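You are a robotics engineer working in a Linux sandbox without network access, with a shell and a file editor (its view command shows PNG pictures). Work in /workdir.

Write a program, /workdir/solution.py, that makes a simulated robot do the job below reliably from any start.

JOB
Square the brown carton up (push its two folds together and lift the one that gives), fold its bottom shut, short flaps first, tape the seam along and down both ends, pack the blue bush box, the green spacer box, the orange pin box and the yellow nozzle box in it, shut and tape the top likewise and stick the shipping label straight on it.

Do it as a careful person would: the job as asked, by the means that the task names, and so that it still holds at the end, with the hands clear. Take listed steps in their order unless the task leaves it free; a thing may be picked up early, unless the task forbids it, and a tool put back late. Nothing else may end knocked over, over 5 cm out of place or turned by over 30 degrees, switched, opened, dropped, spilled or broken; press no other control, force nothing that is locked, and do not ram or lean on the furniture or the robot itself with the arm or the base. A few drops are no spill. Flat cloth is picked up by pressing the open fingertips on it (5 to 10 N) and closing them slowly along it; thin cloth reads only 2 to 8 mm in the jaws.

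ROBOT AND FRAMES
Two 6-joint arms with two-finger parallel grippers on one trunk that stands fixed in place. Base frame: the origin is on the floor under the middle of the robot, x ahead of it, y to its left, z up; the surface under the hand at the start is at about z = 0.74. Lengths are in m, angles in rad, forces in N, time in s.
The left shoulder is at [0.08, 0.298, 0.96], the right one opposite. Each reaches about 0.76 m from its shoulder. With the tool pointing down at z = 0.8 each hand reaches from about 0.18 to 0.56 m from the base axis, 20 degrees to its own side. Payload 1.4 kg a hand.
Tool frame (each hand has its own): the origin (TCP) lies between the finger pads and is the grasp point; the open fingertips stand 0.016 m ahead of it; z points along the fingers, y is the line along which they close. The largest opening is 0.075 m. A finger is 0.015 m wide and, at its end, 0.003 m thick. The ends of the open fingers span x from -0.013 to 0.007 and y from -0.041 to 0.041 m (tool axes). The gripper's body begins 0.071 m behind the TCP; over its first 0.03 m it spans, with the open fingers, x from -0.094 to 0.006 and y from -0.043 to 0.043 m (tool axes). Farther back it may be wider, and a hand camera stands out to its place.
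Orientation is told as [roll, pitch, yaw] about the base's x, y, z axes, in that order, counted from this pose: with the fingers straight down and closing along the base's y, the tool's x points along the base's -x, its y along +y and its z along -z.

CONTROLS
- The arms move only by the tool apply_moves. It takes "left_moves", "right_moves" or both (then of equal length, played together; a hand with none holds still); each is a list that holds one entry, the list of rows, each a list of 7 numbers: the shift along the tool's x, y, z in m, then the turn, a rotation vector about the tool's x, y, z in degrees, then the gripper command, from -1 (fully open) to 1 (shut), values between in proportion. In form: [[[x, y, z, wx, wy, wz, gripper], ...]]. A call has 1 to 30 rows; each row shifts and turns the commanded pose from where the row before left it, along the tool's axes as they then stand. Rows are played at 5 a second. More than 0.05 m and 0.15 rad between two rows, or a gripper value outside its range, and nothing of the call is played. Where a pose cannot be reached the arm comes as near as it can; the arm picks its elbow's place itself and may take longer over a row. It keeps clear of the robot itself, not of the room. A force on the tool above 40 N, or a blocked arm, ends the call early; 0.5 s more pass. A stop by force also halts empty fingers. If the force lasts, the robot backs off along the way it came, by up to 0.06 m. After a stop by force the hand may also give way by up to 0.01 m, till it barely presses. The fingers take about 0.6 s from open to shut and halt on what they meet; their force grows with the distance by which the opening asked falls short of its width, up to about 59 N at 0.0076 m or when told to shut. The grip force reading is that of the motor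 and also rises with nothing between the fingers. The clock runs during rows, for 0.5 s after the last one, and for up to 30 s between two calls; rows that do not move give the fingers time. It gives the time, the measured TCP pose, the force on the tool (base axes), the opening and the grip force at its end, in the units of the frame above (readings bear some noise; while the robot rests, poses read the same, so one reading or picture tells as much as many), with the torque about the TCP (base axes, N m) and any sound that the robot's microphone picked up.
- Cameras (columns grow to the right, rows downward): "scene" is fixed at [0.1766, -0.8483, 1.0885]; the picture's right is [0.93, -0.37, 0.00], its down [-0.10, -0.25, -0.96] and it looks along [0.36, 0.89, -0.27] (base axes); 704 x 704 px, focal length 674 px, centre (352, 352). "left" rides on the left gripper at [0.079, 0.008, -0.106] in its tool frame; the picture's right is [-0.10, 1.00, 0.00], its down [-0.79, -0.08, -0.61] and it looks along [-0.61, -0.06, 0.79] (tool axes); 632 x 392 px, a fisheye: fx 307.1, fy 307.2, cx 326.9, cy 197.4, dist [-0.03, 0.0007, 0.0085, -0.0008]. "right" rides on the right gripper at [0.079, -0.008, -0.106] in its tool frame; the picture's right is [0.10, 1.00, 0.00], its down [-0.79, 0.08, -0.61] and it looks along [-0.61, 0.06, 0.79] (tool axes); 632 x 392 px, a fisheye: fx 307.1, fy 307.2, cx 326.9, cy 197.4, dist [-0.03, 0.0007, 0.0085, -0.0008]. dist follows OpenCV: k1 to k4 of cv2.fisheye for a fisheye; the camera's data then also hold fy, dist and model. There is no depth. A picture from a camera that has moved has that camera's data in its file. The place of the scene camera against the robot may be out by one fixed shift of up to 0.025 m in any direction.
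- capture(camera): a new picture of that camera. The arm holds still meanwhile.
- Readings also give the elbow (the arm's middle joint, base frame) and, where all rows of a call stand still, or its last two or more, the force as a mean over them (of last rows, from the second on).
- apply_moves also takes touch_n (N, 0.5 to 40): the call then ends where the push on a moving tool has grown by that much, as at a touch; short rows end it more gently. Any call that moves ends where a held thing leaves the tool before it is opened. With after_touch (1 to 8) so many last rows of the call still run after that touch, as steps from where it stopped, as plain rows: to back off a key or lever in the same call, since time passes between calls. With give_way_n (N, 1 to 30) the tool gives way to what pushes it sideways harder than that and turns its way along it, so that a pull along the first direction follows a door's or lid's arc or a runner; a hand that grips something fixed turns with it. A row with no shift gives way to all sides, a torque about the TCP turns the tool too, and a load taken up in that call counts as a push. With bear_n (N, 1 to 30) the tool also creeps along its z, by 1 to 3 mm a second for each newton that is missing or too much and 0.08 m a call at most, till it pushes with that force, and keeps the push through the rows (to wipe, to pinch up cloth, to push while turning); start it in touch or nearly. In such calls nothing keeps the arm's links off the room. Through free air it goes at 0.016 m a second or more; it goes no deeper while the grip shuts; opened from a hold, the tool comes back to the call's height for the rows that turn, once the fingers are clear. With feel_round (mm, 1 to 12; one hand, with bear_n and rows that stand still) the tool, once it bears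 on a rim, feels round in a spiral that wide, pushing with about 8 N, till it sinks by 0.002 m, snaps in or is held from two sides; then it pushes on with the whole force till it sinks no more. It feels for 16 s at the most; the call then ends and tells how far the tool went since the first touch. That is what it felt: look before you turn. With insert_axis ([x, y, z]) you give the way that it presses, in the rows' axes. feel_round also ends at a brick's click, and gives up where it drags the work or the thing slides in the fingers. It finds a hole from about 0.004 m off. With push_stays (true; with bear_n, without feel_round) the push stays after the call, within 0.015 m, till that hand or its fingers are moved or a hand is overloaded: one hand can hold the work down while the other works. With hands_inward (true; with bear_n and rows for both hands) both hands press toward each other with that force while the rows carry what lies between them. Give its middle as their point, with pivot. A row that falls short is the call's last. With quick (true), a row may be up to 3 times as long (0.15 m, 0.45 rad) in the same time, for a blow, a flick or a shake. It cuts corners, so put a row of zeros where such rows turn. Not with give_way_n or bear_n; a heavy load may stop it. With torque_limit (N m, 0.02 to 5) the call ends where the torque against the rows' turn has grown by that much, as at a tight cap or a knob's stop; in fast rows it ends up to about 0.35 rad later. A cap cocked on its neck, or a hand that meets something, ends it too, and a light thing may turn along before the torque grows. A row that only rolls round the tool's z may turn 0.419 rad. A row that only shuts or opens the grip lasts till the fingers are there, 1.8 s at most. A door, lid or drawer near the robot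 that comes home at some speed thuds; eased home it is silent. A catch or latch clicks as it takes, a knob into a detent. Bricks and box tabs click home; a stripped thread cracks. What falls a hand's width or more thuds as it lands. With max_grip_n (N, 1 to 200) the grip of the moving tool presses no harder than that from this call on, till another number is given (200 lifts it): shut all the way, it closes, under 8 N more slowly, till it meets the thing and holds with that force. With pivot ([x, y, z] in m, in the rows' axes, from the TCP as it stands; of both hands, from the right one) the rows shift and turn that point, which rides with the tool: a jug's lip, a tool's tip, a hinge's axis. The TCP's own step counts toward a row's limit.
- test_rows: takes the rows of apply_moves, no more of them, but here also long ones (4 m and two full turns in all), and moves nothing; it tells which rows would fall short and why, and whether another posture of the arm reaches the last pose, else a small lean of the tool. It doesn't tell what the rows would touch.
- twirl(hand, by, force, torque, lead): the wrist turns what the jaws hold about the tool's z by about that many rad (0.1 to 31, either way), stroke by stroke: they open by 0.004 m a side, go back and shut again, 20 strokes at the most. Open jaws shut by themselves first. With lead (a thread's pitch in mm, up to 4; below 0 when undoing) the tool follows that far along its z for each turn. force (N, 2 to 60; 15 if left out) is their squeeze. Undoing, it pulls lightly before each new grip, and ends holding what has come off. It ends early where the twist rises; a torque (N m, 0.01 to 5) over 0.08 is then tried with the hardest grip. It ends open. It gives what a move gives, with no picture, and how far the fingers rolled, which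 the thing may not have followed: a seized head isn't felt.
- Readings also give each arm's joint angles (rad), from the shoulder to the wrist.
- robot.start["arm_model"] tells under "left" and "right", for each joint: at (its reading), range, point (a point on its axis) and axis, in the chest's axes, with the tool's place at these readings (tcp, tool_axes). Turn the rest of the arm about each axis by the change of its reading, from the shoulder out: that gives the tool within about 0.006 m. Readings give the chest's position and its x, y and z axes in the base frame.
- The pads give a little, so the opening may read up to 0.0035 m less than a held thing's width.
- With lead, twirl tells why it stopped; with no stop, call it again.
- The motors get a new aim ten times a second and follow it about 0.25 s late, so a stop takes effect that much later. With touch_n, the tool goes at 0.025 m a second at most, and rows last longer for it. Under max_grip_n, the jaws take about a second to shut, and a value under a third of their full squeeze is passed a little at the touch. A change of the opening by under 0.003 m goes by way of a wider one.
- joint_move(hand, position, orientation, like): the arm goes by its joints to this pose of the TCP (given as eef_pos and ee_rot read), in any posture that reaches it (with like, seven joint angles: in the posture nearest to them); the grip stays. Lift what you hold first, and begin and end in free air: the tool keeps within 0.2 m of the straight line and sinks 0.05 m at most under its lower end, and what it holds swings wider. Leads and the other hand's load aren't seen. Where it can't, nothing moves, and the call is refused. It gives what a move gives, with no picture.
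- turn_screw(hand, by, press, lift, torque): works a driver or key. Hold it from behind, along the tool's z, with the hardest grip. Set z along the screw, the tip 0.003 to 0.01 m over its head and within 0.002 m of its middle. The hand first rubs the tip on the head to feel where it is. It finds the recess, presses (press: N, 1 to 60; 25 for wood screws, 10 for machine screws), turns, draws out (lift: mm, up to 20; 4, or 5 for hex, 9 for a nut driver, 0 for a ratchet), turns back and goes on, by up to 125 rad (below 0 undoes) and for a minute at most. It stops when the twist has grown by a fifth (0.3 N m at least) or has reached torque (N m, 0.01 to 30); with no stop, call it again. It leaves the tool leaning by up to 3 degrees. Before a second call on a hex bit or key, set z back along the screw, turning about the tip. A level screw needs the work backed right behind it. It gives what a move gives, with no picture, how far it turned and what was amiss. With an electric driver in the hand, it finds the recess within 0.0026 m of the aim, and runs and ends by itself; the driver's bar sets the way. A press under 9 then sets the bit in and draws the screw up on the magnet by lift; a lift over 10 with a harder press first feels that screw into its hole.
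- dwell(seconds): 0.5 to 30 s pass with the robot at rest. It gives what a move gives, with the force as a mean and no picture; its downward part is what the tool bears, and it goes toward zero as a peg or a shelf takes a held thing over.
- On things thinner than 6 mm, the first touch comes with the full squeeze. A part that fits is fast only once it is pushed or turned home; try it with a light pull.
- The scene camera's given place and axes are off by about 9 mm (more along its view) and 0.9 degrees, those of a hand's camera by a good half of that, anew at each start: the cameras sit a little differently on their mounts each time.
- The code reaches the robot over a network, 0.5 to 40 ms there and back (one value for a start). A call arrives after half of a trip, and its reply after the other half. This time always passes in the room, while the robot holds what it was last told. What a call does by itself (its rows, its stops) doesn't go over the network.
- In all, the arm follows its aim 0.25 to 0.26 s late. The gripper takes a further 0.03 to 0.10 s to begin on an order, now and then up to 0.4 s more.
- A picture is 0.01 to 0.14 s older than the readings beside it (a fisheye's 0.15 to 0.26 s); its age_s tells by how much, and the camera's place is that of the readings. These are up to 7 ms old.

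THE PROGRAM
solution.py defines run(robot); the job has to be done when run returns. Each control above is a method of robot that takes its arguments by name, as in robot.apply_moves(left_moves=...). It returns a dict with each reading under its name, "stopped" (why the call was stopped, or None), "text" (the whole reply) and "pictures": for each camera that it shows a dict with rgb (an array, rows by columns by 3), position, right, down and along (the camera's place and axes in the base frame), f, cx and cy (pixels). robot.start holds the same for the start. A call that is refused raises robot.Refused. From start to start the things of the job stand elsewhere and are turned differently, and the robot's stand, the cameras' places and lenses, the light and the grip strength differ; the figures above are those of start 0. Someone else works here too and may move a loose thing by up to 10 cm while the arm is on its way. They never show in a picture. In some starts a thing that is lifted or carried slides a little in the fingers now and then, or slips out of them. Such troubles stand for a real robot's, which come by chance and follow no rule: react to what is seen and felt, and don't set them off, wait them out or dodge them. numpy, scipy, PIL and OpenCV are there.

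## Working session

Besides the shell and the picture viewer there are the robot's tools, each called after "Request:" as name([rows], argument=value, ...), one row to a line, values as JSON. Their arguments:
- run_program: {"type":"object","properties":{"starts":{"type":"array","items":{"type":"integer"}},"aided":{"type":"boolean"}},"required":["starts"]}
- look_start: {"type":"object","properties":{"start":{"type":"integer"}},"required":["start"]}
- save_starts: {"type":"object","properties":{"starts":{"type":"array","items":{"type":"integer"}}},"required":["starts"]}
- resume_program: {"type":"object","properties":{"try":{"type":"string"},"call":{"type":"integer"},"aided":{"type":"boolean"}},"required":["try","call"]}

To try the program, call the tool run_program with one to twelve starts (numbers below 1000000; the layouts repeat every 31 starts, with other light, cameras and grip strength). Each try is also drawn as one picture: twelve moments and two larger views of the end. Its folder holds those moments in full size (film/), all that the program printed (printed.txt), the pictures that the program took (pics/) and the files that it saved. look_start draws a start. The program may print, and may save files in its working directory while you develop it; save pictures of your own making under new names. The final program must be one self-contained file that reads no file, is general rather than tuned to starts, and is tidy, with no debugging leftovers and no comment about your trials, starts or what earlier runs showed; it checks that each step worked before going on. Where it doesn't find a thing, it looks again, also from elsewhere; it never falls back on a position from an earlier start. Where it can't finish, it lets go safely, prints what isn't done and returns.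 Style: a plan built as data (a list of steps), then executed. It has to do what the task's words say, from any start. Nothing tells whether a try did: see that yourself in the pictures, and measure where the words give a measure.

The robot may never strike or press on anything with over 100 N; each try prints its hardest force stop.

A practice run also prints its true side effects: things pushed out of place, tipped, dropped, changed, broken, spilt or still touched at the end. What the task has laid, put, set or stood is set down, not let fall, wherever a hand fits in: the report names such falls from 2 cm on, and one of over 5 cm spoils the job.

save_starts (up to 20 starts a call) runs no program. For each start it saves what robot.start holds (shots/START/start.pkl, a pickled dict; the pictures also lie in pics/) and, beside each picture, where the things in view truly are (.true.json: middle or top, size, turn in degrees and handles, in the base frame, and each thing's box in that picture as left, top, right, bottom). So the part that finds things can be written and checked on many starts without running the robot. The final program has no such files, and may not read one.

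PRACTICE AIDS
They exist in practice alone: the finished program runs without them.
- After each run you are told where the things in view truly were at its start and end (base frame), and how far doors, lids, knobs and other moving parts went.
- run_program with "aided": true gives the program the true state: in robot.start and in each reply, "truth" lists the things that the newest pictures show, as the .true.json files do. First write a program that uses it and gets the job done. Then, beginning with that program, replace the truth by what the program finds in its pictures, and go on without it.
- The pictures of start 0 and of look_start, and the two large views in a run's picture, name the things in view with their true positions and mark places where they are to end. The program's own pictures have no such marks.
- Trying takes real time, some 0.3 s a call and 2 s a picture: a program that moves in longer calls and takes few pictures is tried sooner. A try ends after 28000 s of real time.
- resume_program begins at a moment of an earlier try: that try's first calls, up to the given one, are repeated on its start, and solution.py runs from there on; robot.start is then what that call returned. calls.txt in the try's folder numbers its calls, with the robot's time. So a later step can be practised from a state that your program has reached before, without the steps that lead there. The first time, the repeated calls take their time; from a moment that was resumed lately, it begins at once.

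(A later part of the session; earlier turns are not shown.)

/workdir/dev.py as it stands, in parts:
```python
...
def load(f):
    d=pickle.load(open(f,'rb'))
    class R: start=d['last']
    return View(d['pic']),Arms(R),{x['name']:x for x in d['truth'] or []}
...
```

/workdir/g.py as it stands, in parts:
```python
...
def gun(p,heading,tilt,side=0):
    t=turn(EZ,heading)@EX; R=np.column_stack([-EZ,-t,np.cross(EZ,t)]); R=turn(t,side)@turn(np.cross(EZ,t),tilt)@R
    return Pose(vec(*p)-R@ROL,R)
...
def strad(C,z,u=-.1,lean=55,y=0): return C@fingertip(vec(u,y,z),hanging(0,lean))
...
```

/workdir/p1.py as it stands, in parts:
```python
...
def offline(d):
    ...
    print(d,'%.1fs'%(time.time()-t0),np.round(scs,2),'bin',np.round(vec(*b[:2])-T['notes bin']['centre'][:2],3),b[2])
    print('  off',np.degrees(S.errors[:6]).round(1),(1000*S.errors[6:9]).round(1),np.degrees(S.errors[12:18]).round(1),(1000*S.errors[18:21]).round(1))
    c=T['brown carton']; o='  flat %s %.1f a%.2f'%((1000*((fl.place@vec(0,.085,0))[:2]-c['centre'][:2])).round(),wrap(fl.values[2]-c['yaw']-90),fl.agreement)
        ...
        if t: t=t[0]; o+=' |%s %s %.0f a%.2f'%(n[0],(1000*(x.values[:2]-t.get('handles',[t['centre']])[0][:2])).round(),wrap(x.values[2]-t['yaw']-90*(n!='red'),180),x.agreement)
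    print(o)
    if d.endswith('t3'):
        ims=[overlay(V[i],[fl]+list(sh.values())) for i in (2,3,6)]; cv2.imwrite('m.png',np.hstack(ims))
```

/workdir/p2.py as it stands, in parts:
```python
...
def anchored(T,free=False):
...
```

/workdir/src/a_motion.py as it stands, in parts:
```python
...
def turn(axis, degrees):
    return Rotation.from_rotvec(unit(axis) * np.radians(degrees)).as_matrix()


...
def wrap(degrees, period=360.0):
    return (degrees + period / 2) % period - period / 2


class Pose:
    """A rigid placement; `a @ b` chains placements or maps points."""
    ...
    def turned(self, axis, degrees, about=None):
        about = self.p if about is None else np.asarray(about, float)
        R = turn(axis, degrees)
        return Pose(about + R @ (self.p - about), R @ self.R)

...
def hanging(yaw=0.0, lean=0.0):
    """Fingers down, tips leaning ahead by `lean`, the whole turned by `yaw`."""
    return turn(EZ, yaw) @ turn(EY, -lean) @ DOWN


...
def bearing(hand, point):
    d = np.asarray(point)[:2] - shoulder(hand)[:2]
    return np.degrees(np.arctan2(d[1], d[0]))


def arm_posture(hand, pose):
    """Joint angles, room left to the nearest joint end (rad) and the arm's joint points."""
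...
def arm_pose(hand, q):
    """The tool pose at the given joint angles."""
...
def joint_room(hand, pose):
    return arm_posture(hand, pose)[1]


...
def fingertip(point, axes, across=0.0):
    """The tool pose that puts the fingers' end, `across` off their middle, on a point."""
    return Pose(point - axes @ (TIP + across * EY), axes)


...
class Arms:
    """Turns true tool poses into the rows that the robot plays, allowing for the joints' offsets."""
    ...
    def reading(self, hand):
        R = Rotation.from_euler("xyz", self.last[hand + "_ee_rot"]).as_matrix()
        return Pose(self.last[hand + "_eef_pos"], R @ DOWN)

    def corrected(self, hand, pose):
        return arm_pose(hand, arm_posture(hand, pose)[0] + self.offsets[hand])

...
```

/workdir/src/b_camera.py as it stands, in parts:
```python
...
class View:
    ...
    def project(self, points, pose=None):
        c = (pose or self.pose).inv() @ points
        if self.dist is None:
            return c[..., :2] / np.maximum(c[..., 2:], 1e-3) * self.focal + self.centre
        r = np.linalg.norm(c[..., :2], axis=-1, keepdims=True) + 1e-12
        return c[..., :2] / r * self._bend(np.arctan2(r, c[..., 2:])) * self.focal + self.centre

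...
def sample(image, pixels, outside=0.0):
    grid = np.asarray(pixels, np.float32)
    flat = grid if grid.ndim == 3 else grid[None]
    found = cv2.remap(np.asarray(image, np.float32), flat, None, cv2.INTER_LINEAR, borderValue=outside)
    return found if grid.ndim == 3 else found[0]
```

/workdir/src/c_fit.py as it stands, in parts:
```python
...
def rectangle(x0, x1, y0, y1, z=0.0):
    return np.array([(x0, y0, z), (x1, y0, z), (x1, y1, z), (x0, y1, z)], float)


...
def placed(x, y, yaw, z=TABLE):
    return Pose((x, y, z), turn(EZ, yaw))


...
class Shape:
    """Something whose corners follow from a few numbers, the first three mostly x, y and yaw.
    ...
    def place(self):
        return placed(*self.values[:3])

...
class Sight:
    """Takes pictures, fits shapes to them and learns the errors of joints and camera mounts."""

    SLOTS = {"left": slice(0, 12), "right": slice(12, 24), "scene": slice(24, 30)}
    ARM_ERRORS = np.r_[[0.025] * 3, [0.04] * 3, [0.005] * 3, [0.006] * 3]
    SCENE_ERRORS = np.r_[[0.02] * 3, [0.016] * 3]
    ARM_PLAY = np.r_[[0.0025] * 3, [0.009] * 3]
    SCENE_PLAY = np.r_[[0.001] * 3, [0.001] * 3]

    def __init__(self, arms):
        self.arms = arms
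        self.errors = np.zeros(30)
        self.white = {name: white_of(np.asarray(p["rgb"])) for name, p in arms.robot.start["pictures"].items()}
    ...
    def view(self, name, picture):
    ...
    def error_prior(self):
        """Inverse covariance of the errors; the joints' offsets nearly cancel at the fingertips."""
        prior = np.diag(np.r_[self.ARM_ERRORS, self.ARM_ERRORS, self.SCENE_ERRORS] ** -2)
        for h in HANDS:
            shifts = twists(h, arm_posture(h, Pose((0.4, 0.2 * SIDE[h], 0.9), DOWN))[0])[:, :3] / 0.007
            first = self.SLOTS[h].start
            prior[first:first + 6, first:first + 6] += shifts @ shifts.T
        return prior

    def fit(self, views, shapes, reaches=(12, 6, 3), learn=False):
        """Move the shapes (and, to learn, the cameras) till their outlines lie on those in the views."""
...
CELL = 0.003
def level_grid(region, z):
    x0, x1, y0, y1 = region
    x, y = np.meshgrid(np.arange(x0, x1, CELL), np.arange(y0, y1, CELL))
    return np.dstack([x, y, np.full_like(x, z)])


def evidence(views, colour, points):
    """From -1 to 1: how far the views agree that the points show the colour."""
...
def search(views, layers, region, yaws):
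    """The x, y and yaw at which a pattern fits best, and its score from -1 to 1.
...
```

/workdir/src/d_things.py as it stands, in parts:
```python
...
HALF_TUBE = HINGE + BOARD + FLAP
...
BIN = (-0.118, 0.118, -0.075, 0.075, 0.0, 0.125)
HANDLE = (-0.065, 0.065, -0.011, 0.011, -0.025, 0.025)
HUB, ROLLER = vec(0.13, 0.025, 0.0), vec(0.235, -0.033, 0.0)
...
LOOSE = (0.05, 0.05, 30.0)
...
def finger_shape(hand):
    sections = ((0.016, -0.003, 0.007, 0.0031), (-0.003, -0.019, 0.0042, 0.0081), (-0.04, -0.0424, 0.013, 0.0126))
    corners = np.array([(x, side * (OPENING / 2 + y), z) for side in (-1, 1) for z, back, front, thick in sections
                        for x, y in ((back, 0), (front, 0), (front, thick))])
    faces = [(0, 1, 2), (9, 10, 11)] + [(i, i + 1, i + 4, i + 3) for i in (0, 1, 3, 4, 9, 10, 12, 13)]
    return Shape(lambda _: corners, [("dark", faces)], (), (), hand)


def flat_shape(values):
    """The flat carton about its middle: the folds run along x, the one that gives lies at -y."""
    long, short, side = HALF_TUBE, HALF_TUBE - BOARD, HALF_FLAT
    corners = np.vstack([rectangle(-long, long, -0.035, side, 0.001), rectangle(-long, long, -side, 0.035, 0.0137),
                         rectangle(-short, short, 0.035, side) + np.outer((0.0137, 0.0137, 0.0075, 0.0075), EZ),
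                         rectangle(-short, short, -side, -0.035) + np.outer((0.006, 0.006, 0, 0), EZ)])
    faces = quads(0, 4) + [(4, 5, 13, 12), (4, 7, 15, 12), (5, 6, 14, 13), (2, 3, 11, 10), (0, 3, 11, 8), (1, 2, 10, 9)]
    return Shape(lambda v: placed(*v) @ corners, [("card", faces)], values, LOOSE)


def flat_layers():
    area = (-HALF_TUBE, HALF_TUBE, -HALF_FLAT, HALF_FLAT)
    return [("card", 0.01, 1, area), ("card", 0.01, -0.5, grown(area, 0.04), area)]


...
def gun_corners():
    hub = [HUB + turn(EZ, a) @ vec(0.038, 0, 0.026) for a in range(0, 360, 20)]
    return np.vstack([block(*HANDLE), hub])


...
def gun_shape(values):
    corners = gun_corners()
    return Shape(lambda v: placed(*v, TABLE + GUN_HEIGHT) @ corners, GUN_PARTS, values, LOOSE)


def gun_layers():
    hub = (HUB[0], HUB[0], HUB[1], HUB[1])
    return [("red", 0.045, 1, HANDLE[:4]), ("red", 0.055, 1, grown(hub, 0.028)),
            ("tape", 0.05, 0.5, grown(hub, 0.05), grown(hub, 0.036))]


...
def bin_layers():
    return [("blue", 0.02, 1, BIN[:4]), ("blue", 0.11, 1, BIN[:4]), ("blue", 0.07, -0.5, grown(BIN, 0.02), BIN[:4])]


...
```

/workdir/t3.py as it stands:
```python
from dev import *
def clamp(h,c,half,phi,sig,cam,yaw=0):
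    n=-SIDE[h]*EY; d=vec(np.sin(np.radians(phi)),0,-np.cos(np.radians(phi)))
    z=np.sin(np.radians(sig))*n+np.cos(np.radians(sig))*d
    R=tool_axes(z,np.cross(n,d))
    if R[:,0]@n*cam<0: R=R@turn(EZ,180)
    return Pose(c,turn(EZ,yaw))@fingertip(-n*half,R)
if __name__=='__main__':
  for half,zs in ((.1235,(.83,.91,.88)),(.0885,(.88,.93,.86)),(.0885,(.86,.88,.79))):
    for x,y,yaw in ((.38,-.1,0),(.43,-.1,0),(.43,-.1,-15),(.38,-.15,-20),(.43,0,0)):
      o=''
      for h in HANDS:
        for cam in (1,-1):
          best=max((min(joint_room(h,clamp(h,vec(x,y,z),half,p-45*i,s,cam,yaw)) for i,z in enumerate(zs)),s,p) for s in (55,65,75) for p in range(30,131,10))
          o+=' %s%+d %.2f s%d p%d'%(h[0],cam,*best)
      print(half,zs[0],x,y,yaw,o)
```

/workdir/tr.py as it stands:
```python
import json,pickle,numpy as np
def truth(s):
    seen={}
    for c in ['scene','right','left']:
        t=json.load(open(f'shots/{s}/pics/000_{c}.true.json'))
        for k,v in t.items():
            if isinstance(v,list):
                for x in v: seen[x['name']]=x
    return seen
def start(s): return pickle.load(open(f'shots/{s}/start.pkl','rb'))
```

View /workdir/m.png

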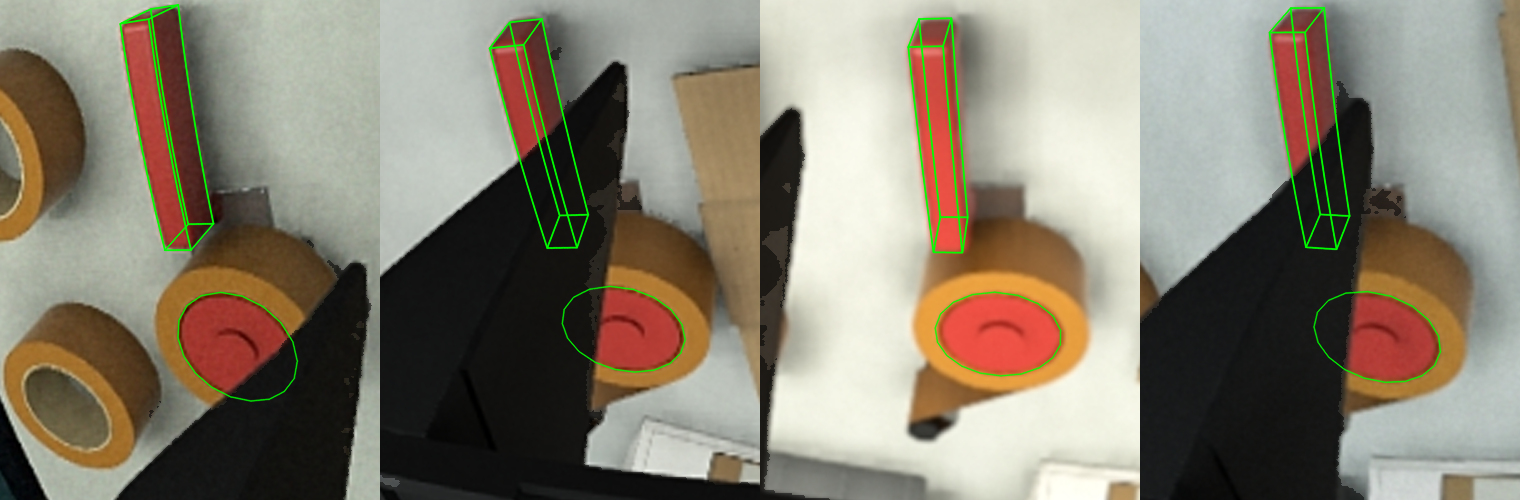

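```bash
cd /workdir && python3 - <<'E'
s=open('src/d_things.py').read()
s=s.replace("HANDLE = (-0.065, 0.065, -0.011, 0.011, -0.025, 0.025)","HANDLE = (-0.059, 0.069, -0.009, 0.009, -0.018, 0.013)").replace("vec(0.038, 0, 0.026)","vec(0.038, 0, 0.022)")
open('src/d_things.py','w').write(s)
E
cat > p3.py <<'E'
from p2 import *
def grav(h,q):
    def U(q):
        P=arm_pose(h,q); j=arm_posture(h,P)[2]; return 9.8*(1.0*(j[0][2]+j[1][2])/2+.9*(j[1][2]+j[2][2])/2+.4*j[2][2]+.4*j[3][2]+.8*(P@vec(-.035,0,-.1))[2])
    return -np.array([(U(q+s)-U(q))/1e-5 for s in 1e-5*np.eye(6)])
def fb(v):
    long,short,a,b,zt,zl,zb,zr=v[3:]
    return placed(*v[:3])@np.vstack([rectangle(-long, long, -0.035, a, zb), rectangle(-long, long, -b, 0.035, zt),
                         rectangle(-short, short, 0.035, a) + np.outer((zt,zt,zl,zl), EZ),
                         rectangle(-short, short, -b, -0.035) + np.outer((zr,zr, zb,zb), EZ)])
Sight.ARM_PLAY=np.r_[[.005]*3,[.012]*3]; X=[];Y=[]
for d in sorted(glob.glob('runs/043_*')):
    S,views,T=offline(d); V=views(); H=[v for v in V if v.name!='scene']
    fing=[finger_shape(h) for h in HANDS]; S.fit(H,fing,(30,15,6,3),True); an=anchored(T)
    S.fit(V,fing+an[:1],(30,15,8,4),True); V=views(); H=[v for v in V if v.name!='scene']
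    s=an[0]; s.build=fb; s.values=np.r_[s.values,.1365,.133,.207,.207,.0137,.0075,.001,.006]; s.spread=np.r_[s.spread,[.004]*8]
    S.fit(V,fing+an,(8,5,4,3),True)
    print(d,np.degrees(S.errors[:6]).round(1),np.degrees(S.errors[12:18]).round(1),(1000*s.values[3:]).round(1))
    for h in HANDS:
        t=np.array([grav(h,v.angles[h]) for v in V if v.name==h]); p=np.array([v.play for v in V if v.name==h]); X.append(t-t.mean(0)); Y.append(p-p.mean(0))
X=np.vstack(X);Y=np.degrees(np.vstack(Y))
for j in range(6):
    k=X[:,j]@Y[:,j]/(X[:,j]@X[:,j]+1e-9); print(j,'slope',k,'std',Y[:,j].std(),(Y[:,j]-k*X[:,j]).std())
print(Y.reshape(6,12,6).mean(0).round(2))
E
python3 p3.py
```

```text
runs/043_start17 [-1.6  2.2 -3.3  3.8 -1.5  0.3] [ 0.4 -0.2 -0.4  0.2  1.5  0. ] [138.4 136.9 204.4 208.1  11.1   3.5   3.2  10.5]
runs/043_start22 [-1.1  2.8 -4.1  4.3 -0.3  0.9] [-1.  -0.1 -0.4  0.5 -1.6 -0.3] [138.  135.5 205.  206.2  11.5   4.4   3.5  11.3]
runs/043_start24 [-0.2  1.9 -2.8  3.   0.8 -1.1] [ 0.1  4.  -4.4  5.2 -0.1 -3.2] [138.5 137.5 205.1 206.7  11.1   2.5   2.7  11.8]
runs/043_start26 [ 0.4 -0.1 -0.5  0.6  0.9  2.6] [-0.4  0.7 -0.7  0.7 -1.2 -3.2] [138.1 137.2 204.7 204.7   9.8   2.6   3.2  10.3]
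runs/043_start3 [-2.   2.9 -3.8  4.4 -2.5  0.6] [-0.5 -2.5  2.8 -3.1 -0.7 -4.7] [137.7 136.7 204.5 206.6  11.1   4.    4.4  11.4]
runs/043_start6 [ 2.1 -2.3  1.7 -2.8  3.  -2.1] [-0.   2.3 -2.8  2.9  1.5  0. ] [137.5 135.9 202.7 208.   12.2   5.    4.9   5. ]
0 slope 0.654564368902094 std 0.3082118588485009 0.3082118588291935
1 slope -0.025927251380264818 std 0.18918591092728387 0.18464505404454384
2 slope -0.051644207188694724 std 0.15312650724610824 0.15285870968691362
3 slope 1.2075189497364878 std 0.3689736279752322 0.28880929203471734
4 slope 1.3327860522246309 std 0.4001975764015478 0.3701065672330458
5 slope -14.783941391766007 std 0.553390518505262 0.5075854600374252
[[ 0.09  0.01  0.03 -0.4  -0.25  0.1 ]
 [-0.27 -0.07  0.06 -0.06  0.22 -0.06]
 [ 0.08  0.09 -0.08 -0.13 -0.58  0.34]
 [-0.06 -0.06 -0.14  0.46 -0.1  -0.67]
 [-0.16  0.03  0.01 -0.23  0.28 -0.66]
 [ 0.32 -0.    0.12  0.36  0.43  0.95]
 [-0.11  0.07  0.07 -0.14  0.39 -0.12]
 [ 0.2   0.21  0.03 -0.35 -0.42  0.44]
 [-0.11 -0.16 -0.08  0.06 -0.02  0.16]
 [-0.01 -0.15  0.02  0.31  0.16 -0.14]
 [ 0.04 -0.   -0.07 -0.07 -0.19 -0.39]
 [-0.    0.03  0.03  0.2   0.07  0.05]]
```

```bash
cd /workdir && python3 - <<'E'
s=open('src/d_things.py').read()
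a=s.index('    long, short, side = HALF_TUBE'); b=s.index('def flat_layers')
s=s[:a]+'''    profile = ((0.2045, 0.002), (0.2045, 0.005), (0.035, 0.0115), (-0.2065, 0.0115), (-0.2065, 0.008), (-0.035, 0.002))
    corners = np.array([(x, y, z) for x in (-0.1375, 0.1375) for y, z in profile])
    faces = [tuple(range(6)), tuple(range(6, 12))] + [(i, i + 1, i + 7, i + 6) for i in range(4)]
    return Shape(lambda v: placed(*v) @ corners, [("card", faces)], values, LOOSE)


'''+s[b:]
open('src/d_things.py','w').write(s)
E
cat > p4.py <<'E'
from p2 import *
R={}
for d in sorted(glob.glob('runs/043_*')):
    S,views,T=offline(d); st={h:S.arms.reading(h) for h in HANDS}; V=views(); H=[v for v in V if v.name!='scene']
    S.ARM_ERRORS=np.r_[[.1]*6,[.005]*3,[.006]*3]; S.error_prior=lambda:np.diag(np.r_[S.ARM_ERRORS,S.ARM_ERRORS,S.SCENE_ERRORS]**-2.)
    fing=[finger_shape(h) for h in HANDS]; S.fit(H,fing,(30,15,6,3),True); an=anchored(T)
    S.fit(V,fing+an[:1],(30,15,8,4),True); V=views()
    S.fit(V,fing+an,(8,5,4,3),True); R[d]=(S.errors,{h:(p.p,p.R) for h,p in st.items()})
    for h in HANDS: print(d[9:],h,np.degrees(S.arms.offsets[h]).round(1),'at start',st[h].p,(1000*(S.arms.corrected(h,st[h]).p-st[h].p)).round())
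pickle.dump(R,open('anch.pk','wb'))
for z in (.8,.95):
  for x in (.3,.36,.42,.48):
    o=''
    for y in (.3,.1):
        E=[]
        for d,(e,_) in R.items():
            for h in HANDS:
                P=Pose((x,y*SIDE[h],z),DOWN); E.append(turn(EZ,-bearing(h,P.p))@(arm_pose(h,arm_posture(h,P)[0]+e[Sight.SLOTS[h]][:6]).p-P.p))
        o+=' | %s +- %s'%((1000*np.mean(E,0)).round(1),(1000*np.std(E,0)).round(1))
    print(z,x,o)
E
python3 p4.py
```

```text
start17 left [-1.6  2.6 -4.1  4.4 -1.4  0.4] at start [0.291 0.412 0.956] [-1.  2.  7.]
start17 right [ 0.3 -0.4  0.3 -0.5  1.4 -0. ] at start [ 0.323 -0.274  1.011] [ 1. -2.  0.]
start22 left [-1.   3.1 -4.6  4.7 -0.1  1. ] at start [0.265 0.066 1.   ] [3. 3. 5.]
start22 right [-1.3 -0.4  0.3 -0.1 -1.8 -0.6] at start [ 0.327 -0.221  0.958] [-1. -1.  1.]
start24 left [-0.2  2.3 -3.5  3.6  0.8 -1.1] at start [0.289 0.416 0.979] [-1.  4.  6.]
start24 right [-0.1  4.1 -4.4  5.3 -0.3 -3.7] at start [ 0.278 -0.186  1.017] [-2. -3.  4.]
start26 left [ 0.3 -0.1 -0.5  0.7  0.9  2.6] at start [0.324 0.08  0.958] [ 0. -1.  3.]
start26 right [-0.5  0.6 -0.9  0.9 -1.2 -3.4] at start [ 0.336 -0.207  0.992] [ 0. -2.  1.]
start3 left [-1.8  3.  -4.   4.6 -2.4  0.8] at start [0.238 0.487 0.996] [-3. -1.  5.]
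start3 right [-0.3 -3.   3.5 -3.5 -0.6 -4.5] at start [ 0.321 -0.096  0.958] [ 0. -4.  1.]
start6 left [ 2.3 -2.2  1.5 -2.9  3.2 -2.1] at start [0.292 0.412 0.956] [6. 3. 3.]
start6 right [ 0.1  1.6 -1.9  2.3  1.6  0.3] at start [ 0.301 -0.256  1.004] [-1. -4.  2.]
0.8 0.3  | [ 1.6 -0.3  1.6] +- [2.7 2.4 1.3] | [0.6 0.  0.8] +- [2.9 3.  2.1]
0.8 0.36  | [ 1.  -0.3  1. ] +- [2.7 2.9 2. ] | [-0.  -0.1  0.5] +- [3.  3.6 3.1]
0.8 0.42  | [ 0.3 -0.3  0.6] +- [3.1 3.7 3.2] | [-0.9 -0.2  0.1] +- [3.9 4.3 4.2]
0.8 0.48  | [-0.9 -0.3  0.1] +- [4.4 4.6 4.5] | [-2.4 -0.3 -0.3] +- [6.  5.1 5.5]
0.95 0.3  | [ 0.4 -0.3  3.3] +- [1.8 2.4 3.5] | [-0.4 -0.1  2.1] +- [2.  2.9 1.9]
0.95 0.36  | [ 0.1 -0.3  2.3] +- [1.9 2.9 2. ] | [-0.9 -0.2  1.4] +- [2.3 3.5 2.2]
0.95 0.42  | [-0.7 -0.3  1.4] +- [2.6 3.6 2.3] | [-2.  -0.2  0.5] +- [3.7 4.2 3.7]
0.95 0.48  | [-2.2 -0.3  0.3] +- [4.6 4.5 4.2] | [-22.9  -0.3  -9.5] +- [6.9 4.3 5.7]
```

```bash
cd /workdir && sed -i 's/np.r_\[\[0.025\] \* 3, \[0.04\] \* 3, /np.r_[[0.06] * 6, /; s/Pose((0.4, 0.2 \* SIDE\[h\], 0.9), DOWN))\[0\])\[:, :3\] \/ 0.007/Pose((0.34, 0.3 * SIDE[h], 0.87), DOWN))[0])[:, :3] \/ 0.0025/' src/c_fit.py && grep -n "ARM_ERRORS =\|0.0025$" src/c_fit.py; python3 p1.py
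```

```text
80:    ARM_ERRORS = np.r_[[0.06] * 6, [0.005] * 3, [0.006] * 3]
122:            shifts = twists(h, arm_posture(h, Pose((0.34, 0.3 * SIDE[h], 0.87), DOWN))[0])[:, :3] / 0.0025
runs/043_start17 10.8s [0.83 0.65 0.63 0.66 0.47 0.6  0.63 0.64] bin [-0.005  0.004] 0
  off [-1.5  1.6 -2.9  4.1 -1.4  0.8] [-4.2  5.   8.2] [ 0.4 -0.6  0.6 -0.7  1.1 -0.3] [ 3.8  3.9 -3.4]
  flat [-2.  1.] 0.9 a0.91 |b [-3.  0.] 1 a0.92 |g [-4.  2.] 0 a0.90 |o [-3.  2.] 1 a0.95 |y [-0.  3.] 1 a0.85 |r [ 5. -1.] 1 a0.90 |s [-0.  3.] 1 a0.68
runs/043_start22 10.7s [0.81 0.57 0.53 0.45 0.4  0.58 0.37 0.6 ] bin [-0.008  0.007] 0
  off [-2.   1.1 -2.2  4.2 -0.3  0.7] [-2.   3.4  1.5] [-0.2 -0.4  0.5 -0.4 -1.9 -0.3] [ 2.7  7.3 -3.2]
  flat [-1.  9.] 0.8 a0.89 |b [-7. 11.] 1 a0.94 |g [-3. 11.] 0 a0.80 |o [-4. 11.] 0 a0.84 |y [-0. 13.] 1 a0.78 |s [ 1. 14.] 1 a0.56
runs/043_start24 9.1s [0.7  0.64 0.47 0.4  0.57 0.58 0.56 0.6 ] bin [-0.005 -0.005] 0
  off [ 0.3  1.2 -2.2  3.3  0.9 -1.3] [ 3.1 -2.   1.8] [-0.5  1.8 -1.6  4.5 -0.4 -3.3] [-5.6  4.9 14.6]
  flat [-12.  -3.] -0.8 a0.90 |b [-7. -2.] -1 a0.92 |g [-5. -0.] -0 a0.85 |o [-7. -7.] -1 a0.82 |y [-7. -4.] -1 a0.90 |s [-3. -6.] -1 a0.65
runs/043_start26 9.8s [0.78 0.69 0.51 0.49 0.53 0.6  0.51 0.59] bin [-0.005  0.004] 0
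  off [ 0.  -0.8 -0.   0.9  1.   2.3] [ 5.5  2.2 -1. ] [-0.4 -0.1  0.1  0.4 -1.4 -3.2] [-8.7 -0.8  5.8]
  flat [-4.  2.] 0.1 a0.85 |b [-2.  2.] 0 a0.94 |g [-2.  5.] -0 a0.88 |o [1. 2.] 1 a0.87 |y [1. 4.] 0 a0.88 |r [-2. -1.] 1 a0.89 |s [3. 3.] -0 a0.67
runs/043_start3 10.9s [0.76 0.54 0.45 0.45 0.52 0.59 0.37 0.61] bin [-0.009  0.01 ] 0
  off [-2.6  1.5 -2.2  4.3 -2.4  1.1] [ 1.  -3.6 10.3] [ 0.7 -2.1  2.4 -3.4 -0.7 -4.6] [-2.1  6.8  2.8]
  flat [-1.  9.] 1.4 a0.91 |b [-3. 10.] 1 a0.91 |g [-8.  9.] 1 a0.79 |o [-1. 13.] 2 a0.77 |y [-5. 12.] 1 a0.84 |r [10.  5.] 2 a0.91 |s [-1. 13.] 2 a0.55
runs/043_start6 10.4s [0.77 0.64 0.52 0.59 0.53 0.56 0.44 0.63] bin [-0.001  0.004] 0
  off [ 2.3 -1.8  0.7 -2.4  3.2 -3.2] [-3.6 -0.7  8. ] [-0.6  1.1 -1.2  2.4  1.3  0.7] [-3.6  2.1 12.3]
  flat [-3. -3.] -1.1 a0.87 |b [ 1. -1.] -1 a0.94 |g [5. 1.] -1 a0.87 |o [ 2. -2.] -2 a0.94 |y [ 6. -2.] -1 a0.88 |r [-10.  -7.] -0 a0.91 |s [ 6. -6.] -1 a0.68
```

```bash
cd /workdir && python3 - <<'E'
s=open('p1.py').read()
s=s.replace("    print(o)\n","""    e=pickle.load(open('anch.pk','rb'))[d][0]; from p2 import anchored
    tf=anchored(T)[0].place; G=tf@fl.place.inv(); K=placed(.42,-.08,-35,.9); o='  '
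    for h,P in (('left',K@Pose((-.1,.087,.06),hanging(0,75))),('left',K@Pose((0,.05,0),turn(EX,-50)@hanging(0,20))),('left',Pose((*sh['green'].values[:2],.76),hanging(0,20))),('right',K@Pose((0,-.05,0),turn(EX,50)@hanging(0,20))),('right',K@Pose((0,0,.2),hanging(70,75)))):
        tp=arm_pose(h,arm_posture(h,P)[0]-S.arms.offsets[h]+e[Sight.SLOTS[h]][:6]).p
        o+=' %s'%(1000*(tp-(G@P.p if P.p[2]>.77 else vec(*T['green spacer box']['centre'][:2],.76)))).round()
    print(o)
""").replace("    print('  off'","    0 and print('  off'")
open('p1.py','w').write(s)
E
python3 p1.py
```

```text
runs/043_start17 9.9s [0.83 0.65 0.63 0.66 0.47 0.6  0.63 0.64] bin [-0.005  0.004] 0
   [-1. -2.  1.] [-1.  0. -3.] [-0. -0. -1.] [-1.  0.  0.] [-2.  0.  0.]
runs/043_start22 10.2s [0.81 0.57 0.53 0.45 0.4  0.58 0.37 0.6 ] bin [-0.008  0.007] 0
   [-2. -4.  2.] [-5. -0. -5.] [-18.   8.  -8.] [ 1.  1. -0.] [1. 1. 0.]
runs/043_start24 10.4s [0.7  0.64 0.47 0.4  0.57 0.58 0.56 0.6 ] bin [-0.005 -0.005] 0
   [-2. -3.  1.] [-4. -1. -3.] [ 0.  2. -2.] [-1.  4.  1.] [-3.  5.  5.]
runs/043_start26 10.1s [0.78 0.69 0.51 0.49 0.53 0.6  0.51 0.59] bin [-0.005  0.004] 0
   [-3. -2. -0.] [-4. -1. -3.] [-0.  2. -2.] [0. 2. 0.] [-1.  2.  1.]
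runs/043_start3 9.7s [0.76 0.54 0.45 0.45 0.52 0.59 0.37 0.61] bin [-0.009  0.01 ] 0
   [-1. -3.  1.] [-2.  1. -5.] [-1.  5. -2.] [ 0. -1. -1.] [ 0. -2. -2.]
runs/043_start6 9.8s [0.77 0.64 0.52 0.59 0.53 0.56 0.44 0.63] bin [-0.001  0.004] 0
   [-1. -2. -2.] [-1. -4.  0.] [ 2.  1. -0.] [-0.  1.  0.] [-0.  1.  1.]
```

```bash
cd /workdir && cat > p3.py <<'E'
from p2 import *
def grav(h,q):
    def U(q):
        P=arm_pose(h,q); j=arm_posture(h,P)[2]; return 9.8*(1.0*(j[0][2]+j[1][2])/2+.9*(j[1][2]+j[2][2])/2+.4*j[2][2]+.4*j[3][2]+.8*(P@vec(-.035,0,-.1))[2])
    return -np.array([(U(q+s)-U(q))/1e-5 for s in 1e-5*np.eye(6)])
Sight.ARM_PLAY=np.r_[[.005]*3,[.012]*3]; X=[];Y=[];Z=[]
for d in sorted(glob.glob('runs/043_*')):
    S,views,T=offline(d); q0={h:arm_posture(h,S.arms.reading(h))[0] for h in HANDS}; V=views(); H=[v for v in V if v.name!='scene']
    fing=[finger_shape(h) for h in HANDS]; S.fit(H,fing,(30,15,6,3),True); an=anchored(T)
    S.fit(V,fing+an[:1],(30,15,8,4),True); V=views()
    S.fit(V,fing+an,(8,5,4,3),True)
    for h in HANDS:
        Q=np.array([q0[h]]+[v.angles[h] for v in V if v.name==h])
        X.append([grav(h,q) for q in Q[1:]]); Y.append([v.play for v in V if v.name==h]); Z.append(np.clip(np.diff(Q,axis=0)/.02,-1,1))
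X,Y,Z=np.array(X),np.degrees(Y),np.array(Z); c=lambda a:(a-a.mean(1,keepdims=True)).ravel()
for j in range(6):
    A=np.c_[c(X[...,j]),c(Z[...,j])]; k=np.linalg.lstsq(A,c(Y[...,j]),rcond=1e-4)[0]; print(j,k,c(Y[...,j]).std().round(2),(c(Y[...,j])-A@k).std().round(2))
for j in (3,4,5):
  for i in (0,1): print(j,i,X[i::2,:,j].mean(0).round(2),Z[i::2,:,j].mean(0).round(1),Y[i::2,:,j].mean(0).round(1))
E
python3 p3.py
```

```text
0 [ 0.   -0.14] 0.3 0.27
1 [-0.032  0.037] 0.18 0.17
2 [-0.066  0.037] 0.16 0.15
3 [ 0.887 -0.112] 0.36 0.26
4 [ 0.818 -0.156] 0.41 0.37
5 [-4.219 -0.341] 0.55 0.41
3 0 [-0.07 -0.06 -0.04  0.41 -0.04  0.4 ] [ 0.7  1.  -0.5 -1.   1.  -1. ] [-0.4 -0.1 -0.2  0.4 -0.3  0.3]
3 1 [-0.06 -0.06 -0.02  0.41  0.07  0.01] [-0.   0.6 -0.8 -1.   1.  -1. ] [-0.1 -0.3  0.1  0.3 -0.1  0.2]
4 0 [ 0.01  0.04 -0.06  0.   -0.02  0.27] [-0.2 -0.1  0.2 -0.3  1.  -1. ] [-0.2  0.3 -0.5  0.   0.2  0.5]
4 1 [ 0.04 -0.04 -0.07  0.   -0.02  0.3 ] [-0.2  0.5 -0.4 -0.6  1.  -1. ] [ 0.5 -0.3  0.1  0.3 -0.2  0.1]
5 0 [ 0.   -0.    0.    0.    0.   -0.04] [ 0.3  1.  -1.   1.   1.  -1. ] [ 0.1  0.   0.2 -0.7 -0.7  0.9]
5 1 [-0.    0.   -0.    0.   -0.   -0.04] [ 0.7 -1.  -1.   1.   1.  -1. ] [-0.1  0.4  0.1 -0.1 -0.6  0.1]
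```

```bash
cd /workdir && sed -i 's/ARM_PLAY = .*/ARM_PLAY = vec(0.004, 0.003, 0.003, 0.007, 0.008, 0.01)/' src/c_fit.py && cat > p5.py <<'E'
from p2 import *
ims=[]
for d in ('runs/043_start17','runs/043_start22'):
    S,views,T=offline(d); S.errors=pickle.load(open('anch.pk','rb'))[d][0]; V=views(); S.fit(V,anchored(T),(8,4))
    G=level_grid((.1,1.0,-.85,.6),TABLE); H=[v for v in V if v.name!='scene']
    st=np.array([np.where(sample(~v.hidden,v.project(G))[...,None]>.9,sample(v.image,v.project(G)),np.nan) for v in H])
    im=(np.nan_to_num(np.nanmedian(st,0)).clip(0,1)**.7*255).astype(np.uint8)[...,::-1]
    w=((evidence(H,'white',G)+1)*127).astype(np.uint8)[...,None].repeat(3,2)
    for a in (im,w):
        a=a.copy()
        for x in np.arange(.1,1,.1):
            for y in np.arange(-.8,.6,.1): cv2.circle(a,(int((x-.1)/CELL),int((y+.85)/CELL)),1,(255,0,255),-1)
        ims.append(cv2.resize(a[::-1],None,fx=1.5,fy=1.5))
cv2.imwrite('m.png',np.hstack(ims))
E
python3 p5.py 2>/dev/null
```

```text
(no output)
```

View /workdir/m.png

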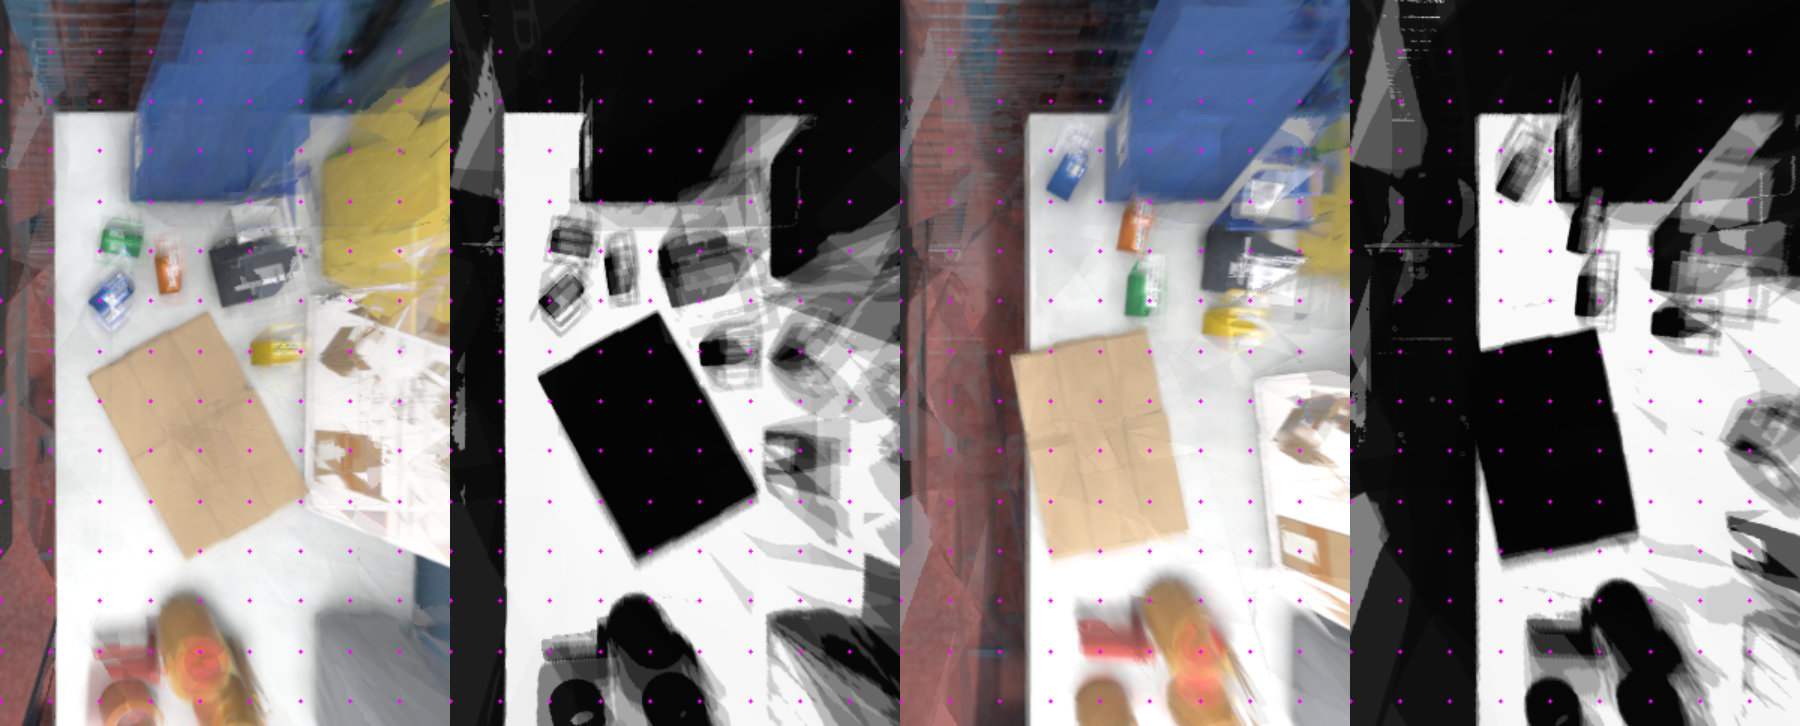

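```bash
cd /workdir && cat > k1.py <<'E'
from g import *
from t3 import clamp
def pin(C,a,lean=75): return C@Pose([-.098,.087,.066],hanging(0,lean)).turned(EX,a,[0,.085,.0035])
def push(C,h,a,u=-0.02,r=.058,roll=50,lean=20,yaw=0):
    s=SIDE[h]; a=np.radians(a); return C@fingertip(vec(u,s*(.085-r*np.sin(a)+.006*np.cos(a)),.0035+r*np.cos(a)+.004*np.sin(a)),turn(EZ,yaw)@turn(EX,-s*roll)@hanging(0,lean))
GR=Pose([.04,0,-.008],hanging(180,-15))
def rooms(x,y,yaw):
    o={}
    def add(k,v): o[k]=min(o.get(k,9),v)
    for z in (.923,.84):
        C=placed(x,y,yaw,z); P=lambda u,z,l,y=-.02:C@fingertip(vec(u,y,z),hanging(0,l))
        add('pin',max(min(joint_room('left',pin(C,a,l)) for a in (0,70)) for l in (60,75)))
        for a in (-20,92):
            for h in HANDS: add('push'+h[0],joint_room(h,push(C,h,a)))
        add('strad',joint_room('left',strad(C,0)))
        for p in (P(-.075,.13,20),P(-.11,-.05,-3)): add('crease',joint_room('right',p))
        for p in (P(.13,.10,30),P(.06,-.006,20)): add('far',joint_room('right',p))
        for u,zz,t in ((.135,-.05,5),(.135,.04,8)): add('tfar',joint_room('right',C@gun([u,0,zz],180,t)@GR))
        add('tmid',joint_room('right',C@gun([-.03,0,.02],180,15)@GR))
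        for u,zz,t in ((-.15,.03,55),(-.135,-.06,56)): add('tnear',joint_room('right',C@gun([u,0,zz],180,t)@GR))
    for h in HANDS: o['flip'+h[0]]=max(min(joint_room(h,clamp(h,vec(x,y,z),.0885,p-45*i,s,1,yaw)) for i,z in enumerate((.876,.93,.84))) for s in (45,55,65) for p in range(40,101,15))
    return o
for yaw in (-20,-35,-50):
  print(yaw,' '.join(rooms(.4,0,0)))
  for x in (.38,.43,.48):
    for y in (-.05,-.12,-.19): print(x,y,' '.join('%5.2f'%v for v in rooms(x,y,yaw).values()))
E
python3 k1.py; cat > lay2.py <<'E'
from dev import *
from tr import *
out={}
for s in range(31):
    class R: start=start(s)
    A=Arms(R); S=Sight(A); V=[S.view(n,p) for n,p in R.start['pictures'].items()]; T=truth(s); H=[v for v in V if v.name!='scene']
    fl=flat_shape(search([v for v in V if v.name!='left'],flat_layers(),WORKTOP,range(-60,61,5))[0]); S.fit(V,[fl,finger_shape('right')],(30,15,8,4),True)
    g=gun_shape(search([v for v in V if v.name!='left'],gun_layers(),(.2,.9,-.85,-.3),range(-30,31,6))[0]); S.fit(V,[g])
    b=search(H,bin_layers(),(.25,.9,.1,.6),[0])[0]; b=(.47+.05*np.clip(round((b[0]-.465)/.05),0,3),.265 if b[1]<.34 else .415,0)
    if 'notes bin' in T: b=(*T['notes bin']['centre'][:2],0)
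    o=dict(flat=fl.values,gun=g.values,bin=vec(*b))
    for n,x in T.items():
        if n.endswith('box') or n=='shipping label': o[n.split()[0]]=vec(*x['centre'][:2],wrap(x['yaw']+90,180))
    out[s]=o; print(s,o['flat'].round(2),o['gun'].round(2),o['bin'][:2],o['shipping'].round(2))
pickle.dump(out,open('layouts.pk','wb'))
E
python3 lay2.py
```

```text
-20 pin pushl pushr strad crease far tfar tmid tnear flipl flipr
0.38 -0.05  0.22  0.69  0.31  0.62 -0.09  0.16  0.56  0.71  0.27  0.20 -0.07
0.38 -0.12  0.26  0.77  0.31  0.83  0.02  0.33  0.41  0.65  0.01  0.39  0.24
0.38 -0.19  0.23  0.86  0.35  0.80  0.08  0.42  0.29  0.46 -0.20  0.18  0.25
0.43 -0.05  0.24  0.68  0.48  0.69 -0.14 -0.31  0.47  0.84  0.22  0.25 -0.05
0.43 -0.12  0.38  0.75  0.51  0.92  0.02  0.06  0.40  0.69 -0.04  0.38  0.30
0.43 -0.19  0.33  0.78  0.54  0.87  0.10  0.29  0.08  0.45 -0.28  0.24  0.29
0.48 -0.05  0.33  0.52  0.67  0.80 -0.35 -0.91 -0.12  0.84  0.20  0.06 -0.03
0.48 -0.12  0.42  0.42  0.72  1.00 -0.04 -0.54 -0.19  0.65 -0.02  0.13  0.24
0.48 -0.19  0.43  0.16  0.72  0.94  0.08 -0.32 -0.49  0.45 -0.27  0.06  0.33
-35 pin pushl pushr strad crease far tfar tmid tnear flipl flipr
0.38 -0.05  0.41  0.31  0.17  0.44 -0.28  0.09  0.78  0.70  0.53 -0.01 -0.55
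0.38 -0.12  0.36  0.46  0.16  0.70 -0.11  0.26  0.60  0.60  0.38 -0.04 -0.14
0.38 -0.19  0.34  0.27  0.16  1.00 -0.02  0.37  0.43  0.57  0.11  0.07  0.09
0.43 -0.05  0.36 -0.05  0.30  0.55 -0.49 -0.17  0.76  0.82  0.46 -0.15 -0.51
0.43 -0.12  0.47 -0.13  0.29  0.79 -0.13  0.12  0.60  0.72  0.33 -0.18 -0.17
0.43 -0.19  0.42 -0.40  0.35  1.09 -0.01  0.27  0.46  0.68  0.08 -0.53  0.20
0.48 -0.05  0.36 -0.77  0.47  0.69 -0.45 -0.76  0.58  0.97  0.44 -0.77 -0.48
0.48 -0.12  0.58 -0.88  0.45  0.92 -0.25 -0.40  0.56  0.86  0.29 -0.98 -0.18
0.48 -0.19  0.52 -1.15  0.53  1.21 -0.05 -0.19  0.38  0.80  0.10 -1.34  0.10
-50 pin pushl pushr strad crease far tfar tmid tnear flipl flipr
0.38 -0.05  0.04 -0.51  0.20  0.39 -0.62 -0.01  0.71  0.76  0.42 -0.39 -0.90
0.38 -0.12  0.28 -0.73  0.09  0.61 -0.26  0.16  0.71  0.62  0.42 -0.69 -0.66
0.38 -0.19  0.49 -1.07  0.06  0.87 -0.14  0.28  0.62  0.54  0.40 -1.15 -0.21
0.43 -0.05  0.09 -1.31  0.28  0.54 -0.55 -0.29  0.91  0.87  0.53 -1.19 -0.83
0.43 -0.12  0.30 -1.53  0.17  0.74 -0.34  0.05  0.83  0.73  0.55 -1.52 -0.67
0.43 -0.19  0.50 -1.88  0.17  0.99 -0.15  0.20  0.65  0.64  0.43 -1.98 -0.27
0.48 -0.05  0.16 -2.18  0.40  0.71 -0.86 -0.63  1.00  1.00  0.64 -2.08 -0.78
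0.48 -0.12  0.35 -2.40  0.31  0.90 -0.49 -0.27  0.84  0.86  0.54 -2.42 -0.68
0.48 -0.19  0.54 -2.75  0.30  1.14 -0.25 -0.12  0.68  0.78  0.39 -2.89 -0.32
0 [ 0.45 -0.12  0.28] [ 0.39 -0.48 10.82] [0.52  0.415] [0.62 0.2  0.  ]
1 [ 0.4  -0.18 -0.62] [ 0.33 -0.54 10.73] [0.47  0.365] [0.57 0.16 0.  ]
2 [ 0.45 -0.12  0.8 ] [ 0.39 -0.48 11.06] [0.52  0.415] [0.62 0.2  0.  ]
3 [ 0.5  -0.11  0.9 ] [ 0.44 -0.47 10.37] [0.62  0.415] [0.67 0.2  0.  ]
4 [ 0.46 -0.3   2.  ] [ 0.39 -0.6   3.51] [0.52  0.265] [  0.61   0.03 -30.  ]
5 [ 0.5  -0.27  1.22] [ 0.44 -0.63 11.26] [0.57  0.265] [0.67 0.06 0.  ]
6 [ 0.38 -0.27 12.3 ] [ 0.43 -0.57  4.88] [0.52  0.265] [ 0.61 -0.02 27.  ]
7 [  0.51  -0.25 -27.36] [ 0.45 -0.65 16.24] [0.52  0.265] [  0.64   0.06 -13.  ]
8 [ 0.43 -0.24  2.65] [ 0.4  -0.59 31.76] [0.52  0.315] [ 0.62  0.06 19.  ]
9 [ 0.46 -0.2   8.77] [ 0.38 -0.51  1.91] [0.52  0.365] [0.66 0.08 1.  ]
10 [ 0.4  -0.28  0.73] [ 0.34 -0.64 12.29] [0.47  0.265] [0.57 0.06 0.  ]
11 [ 0.48 -0.11 -8.94] [ 0.38 -0.51  5.71] [0.52  0.415] [ 0.61  0.22 -5.  ]
12 [ 0.45 -0.22  1.06] [ 0.39 -0.57 11.54] [0.52  0.265] [0.62 0.1  0.  ]
13 [ 0.39 -0.26 23.09] [ 0.39 -0.66  9.88] [0.47  0.265] [ 0.5   0.08 17.  ]
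14 [ 0.43 -0.21  1.4 ] [ 0.38 -0.55  3.86] [0.57  0.265] [ 0.64  0.12 28.  ]
15 [  0.42  -0.29 -11.99] [ 0.4  -0.64 21.41] [0.52  0.265] [  0.63   0.05 -33.  ]
16 [  0.46  -0.27 -27.6 ] [ 0.42 -0.62 17.23] [0.52  0.265] [ 0.65  0.08 10.  ]
17 [ 0.48 -0.26 28.44] [ 0.33 -0.67  4.27] [0.47  0.265] [ 0.55  0.05 13.  ]
18 [  0.53  -0.27 -30.2 ] [ 0.49 -0.6  -7.6 ] [0.57  0.265] [ 0.68  0.11 -4.  ]
19 [ 0.49 -0.31 -3.46] [ 0.45 -0.66  7.93] [0.52  0.265] [ 0.61  0.02 -7.  ]
20 [ 0.4  -0.24 -8.24] [ 0.43 -0.62 10.55] [0.52  0.265] [ 0.67  0.1  -3.  ]
21 [ 0.4  -0.22  0.32] [ 0.34 -0.58 10.27] [0.47  0.265] [0.57 0.1  0.  ]
22 [ 0.49 -0.28 11.85] [ 0.5  -0.63 -1.44] [0.62  0.265] [ 0.73  0.08 -6.  ]
23 [ 0.51 -0.18 21.31] [ 0.42 -0.5   5.27] [0.57  0.415] [ 0.72  0.12 12.  ]
24 [ 0.53 -0.3  21.47] [ 0.6  -0.65  6.02] [0.62  0.265] [  0.74   0.09 -29.  ]
25 [ 0.45 -0.17  0.44] [ 0.39 -0.53 10.3 ] [0.52  0.415] [0.62 0.16 0.  ]
26 [ 0.5  -0.29 14.54] [ 0.45 -0.59  9.89] [0.62  0.265] [ 0.75  0.05 -7.  ]
27 [ 0.48 -0.23 -7.2 ] [ 0.38 -0.6   0.59] [0.47  0.315] [ 0.6   0.06 13.  ]
28 [ 0.42 -0.2  12.07] [ 0.49 -0.53 25.82] [0.57  0.365] [ 0.7   0.16 17.  ]
29 [ 0.44 -0.3   1.35] [ 0.42 -0.64  3.27] [0.57  0.265] [  0.65   0.11 -11.  ]
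30 [ 0.46 -0.27 10.19] [ 0.45 -0.61 17.95] [0.57  0.265] [ 0.71  0.07 21.  ]
```

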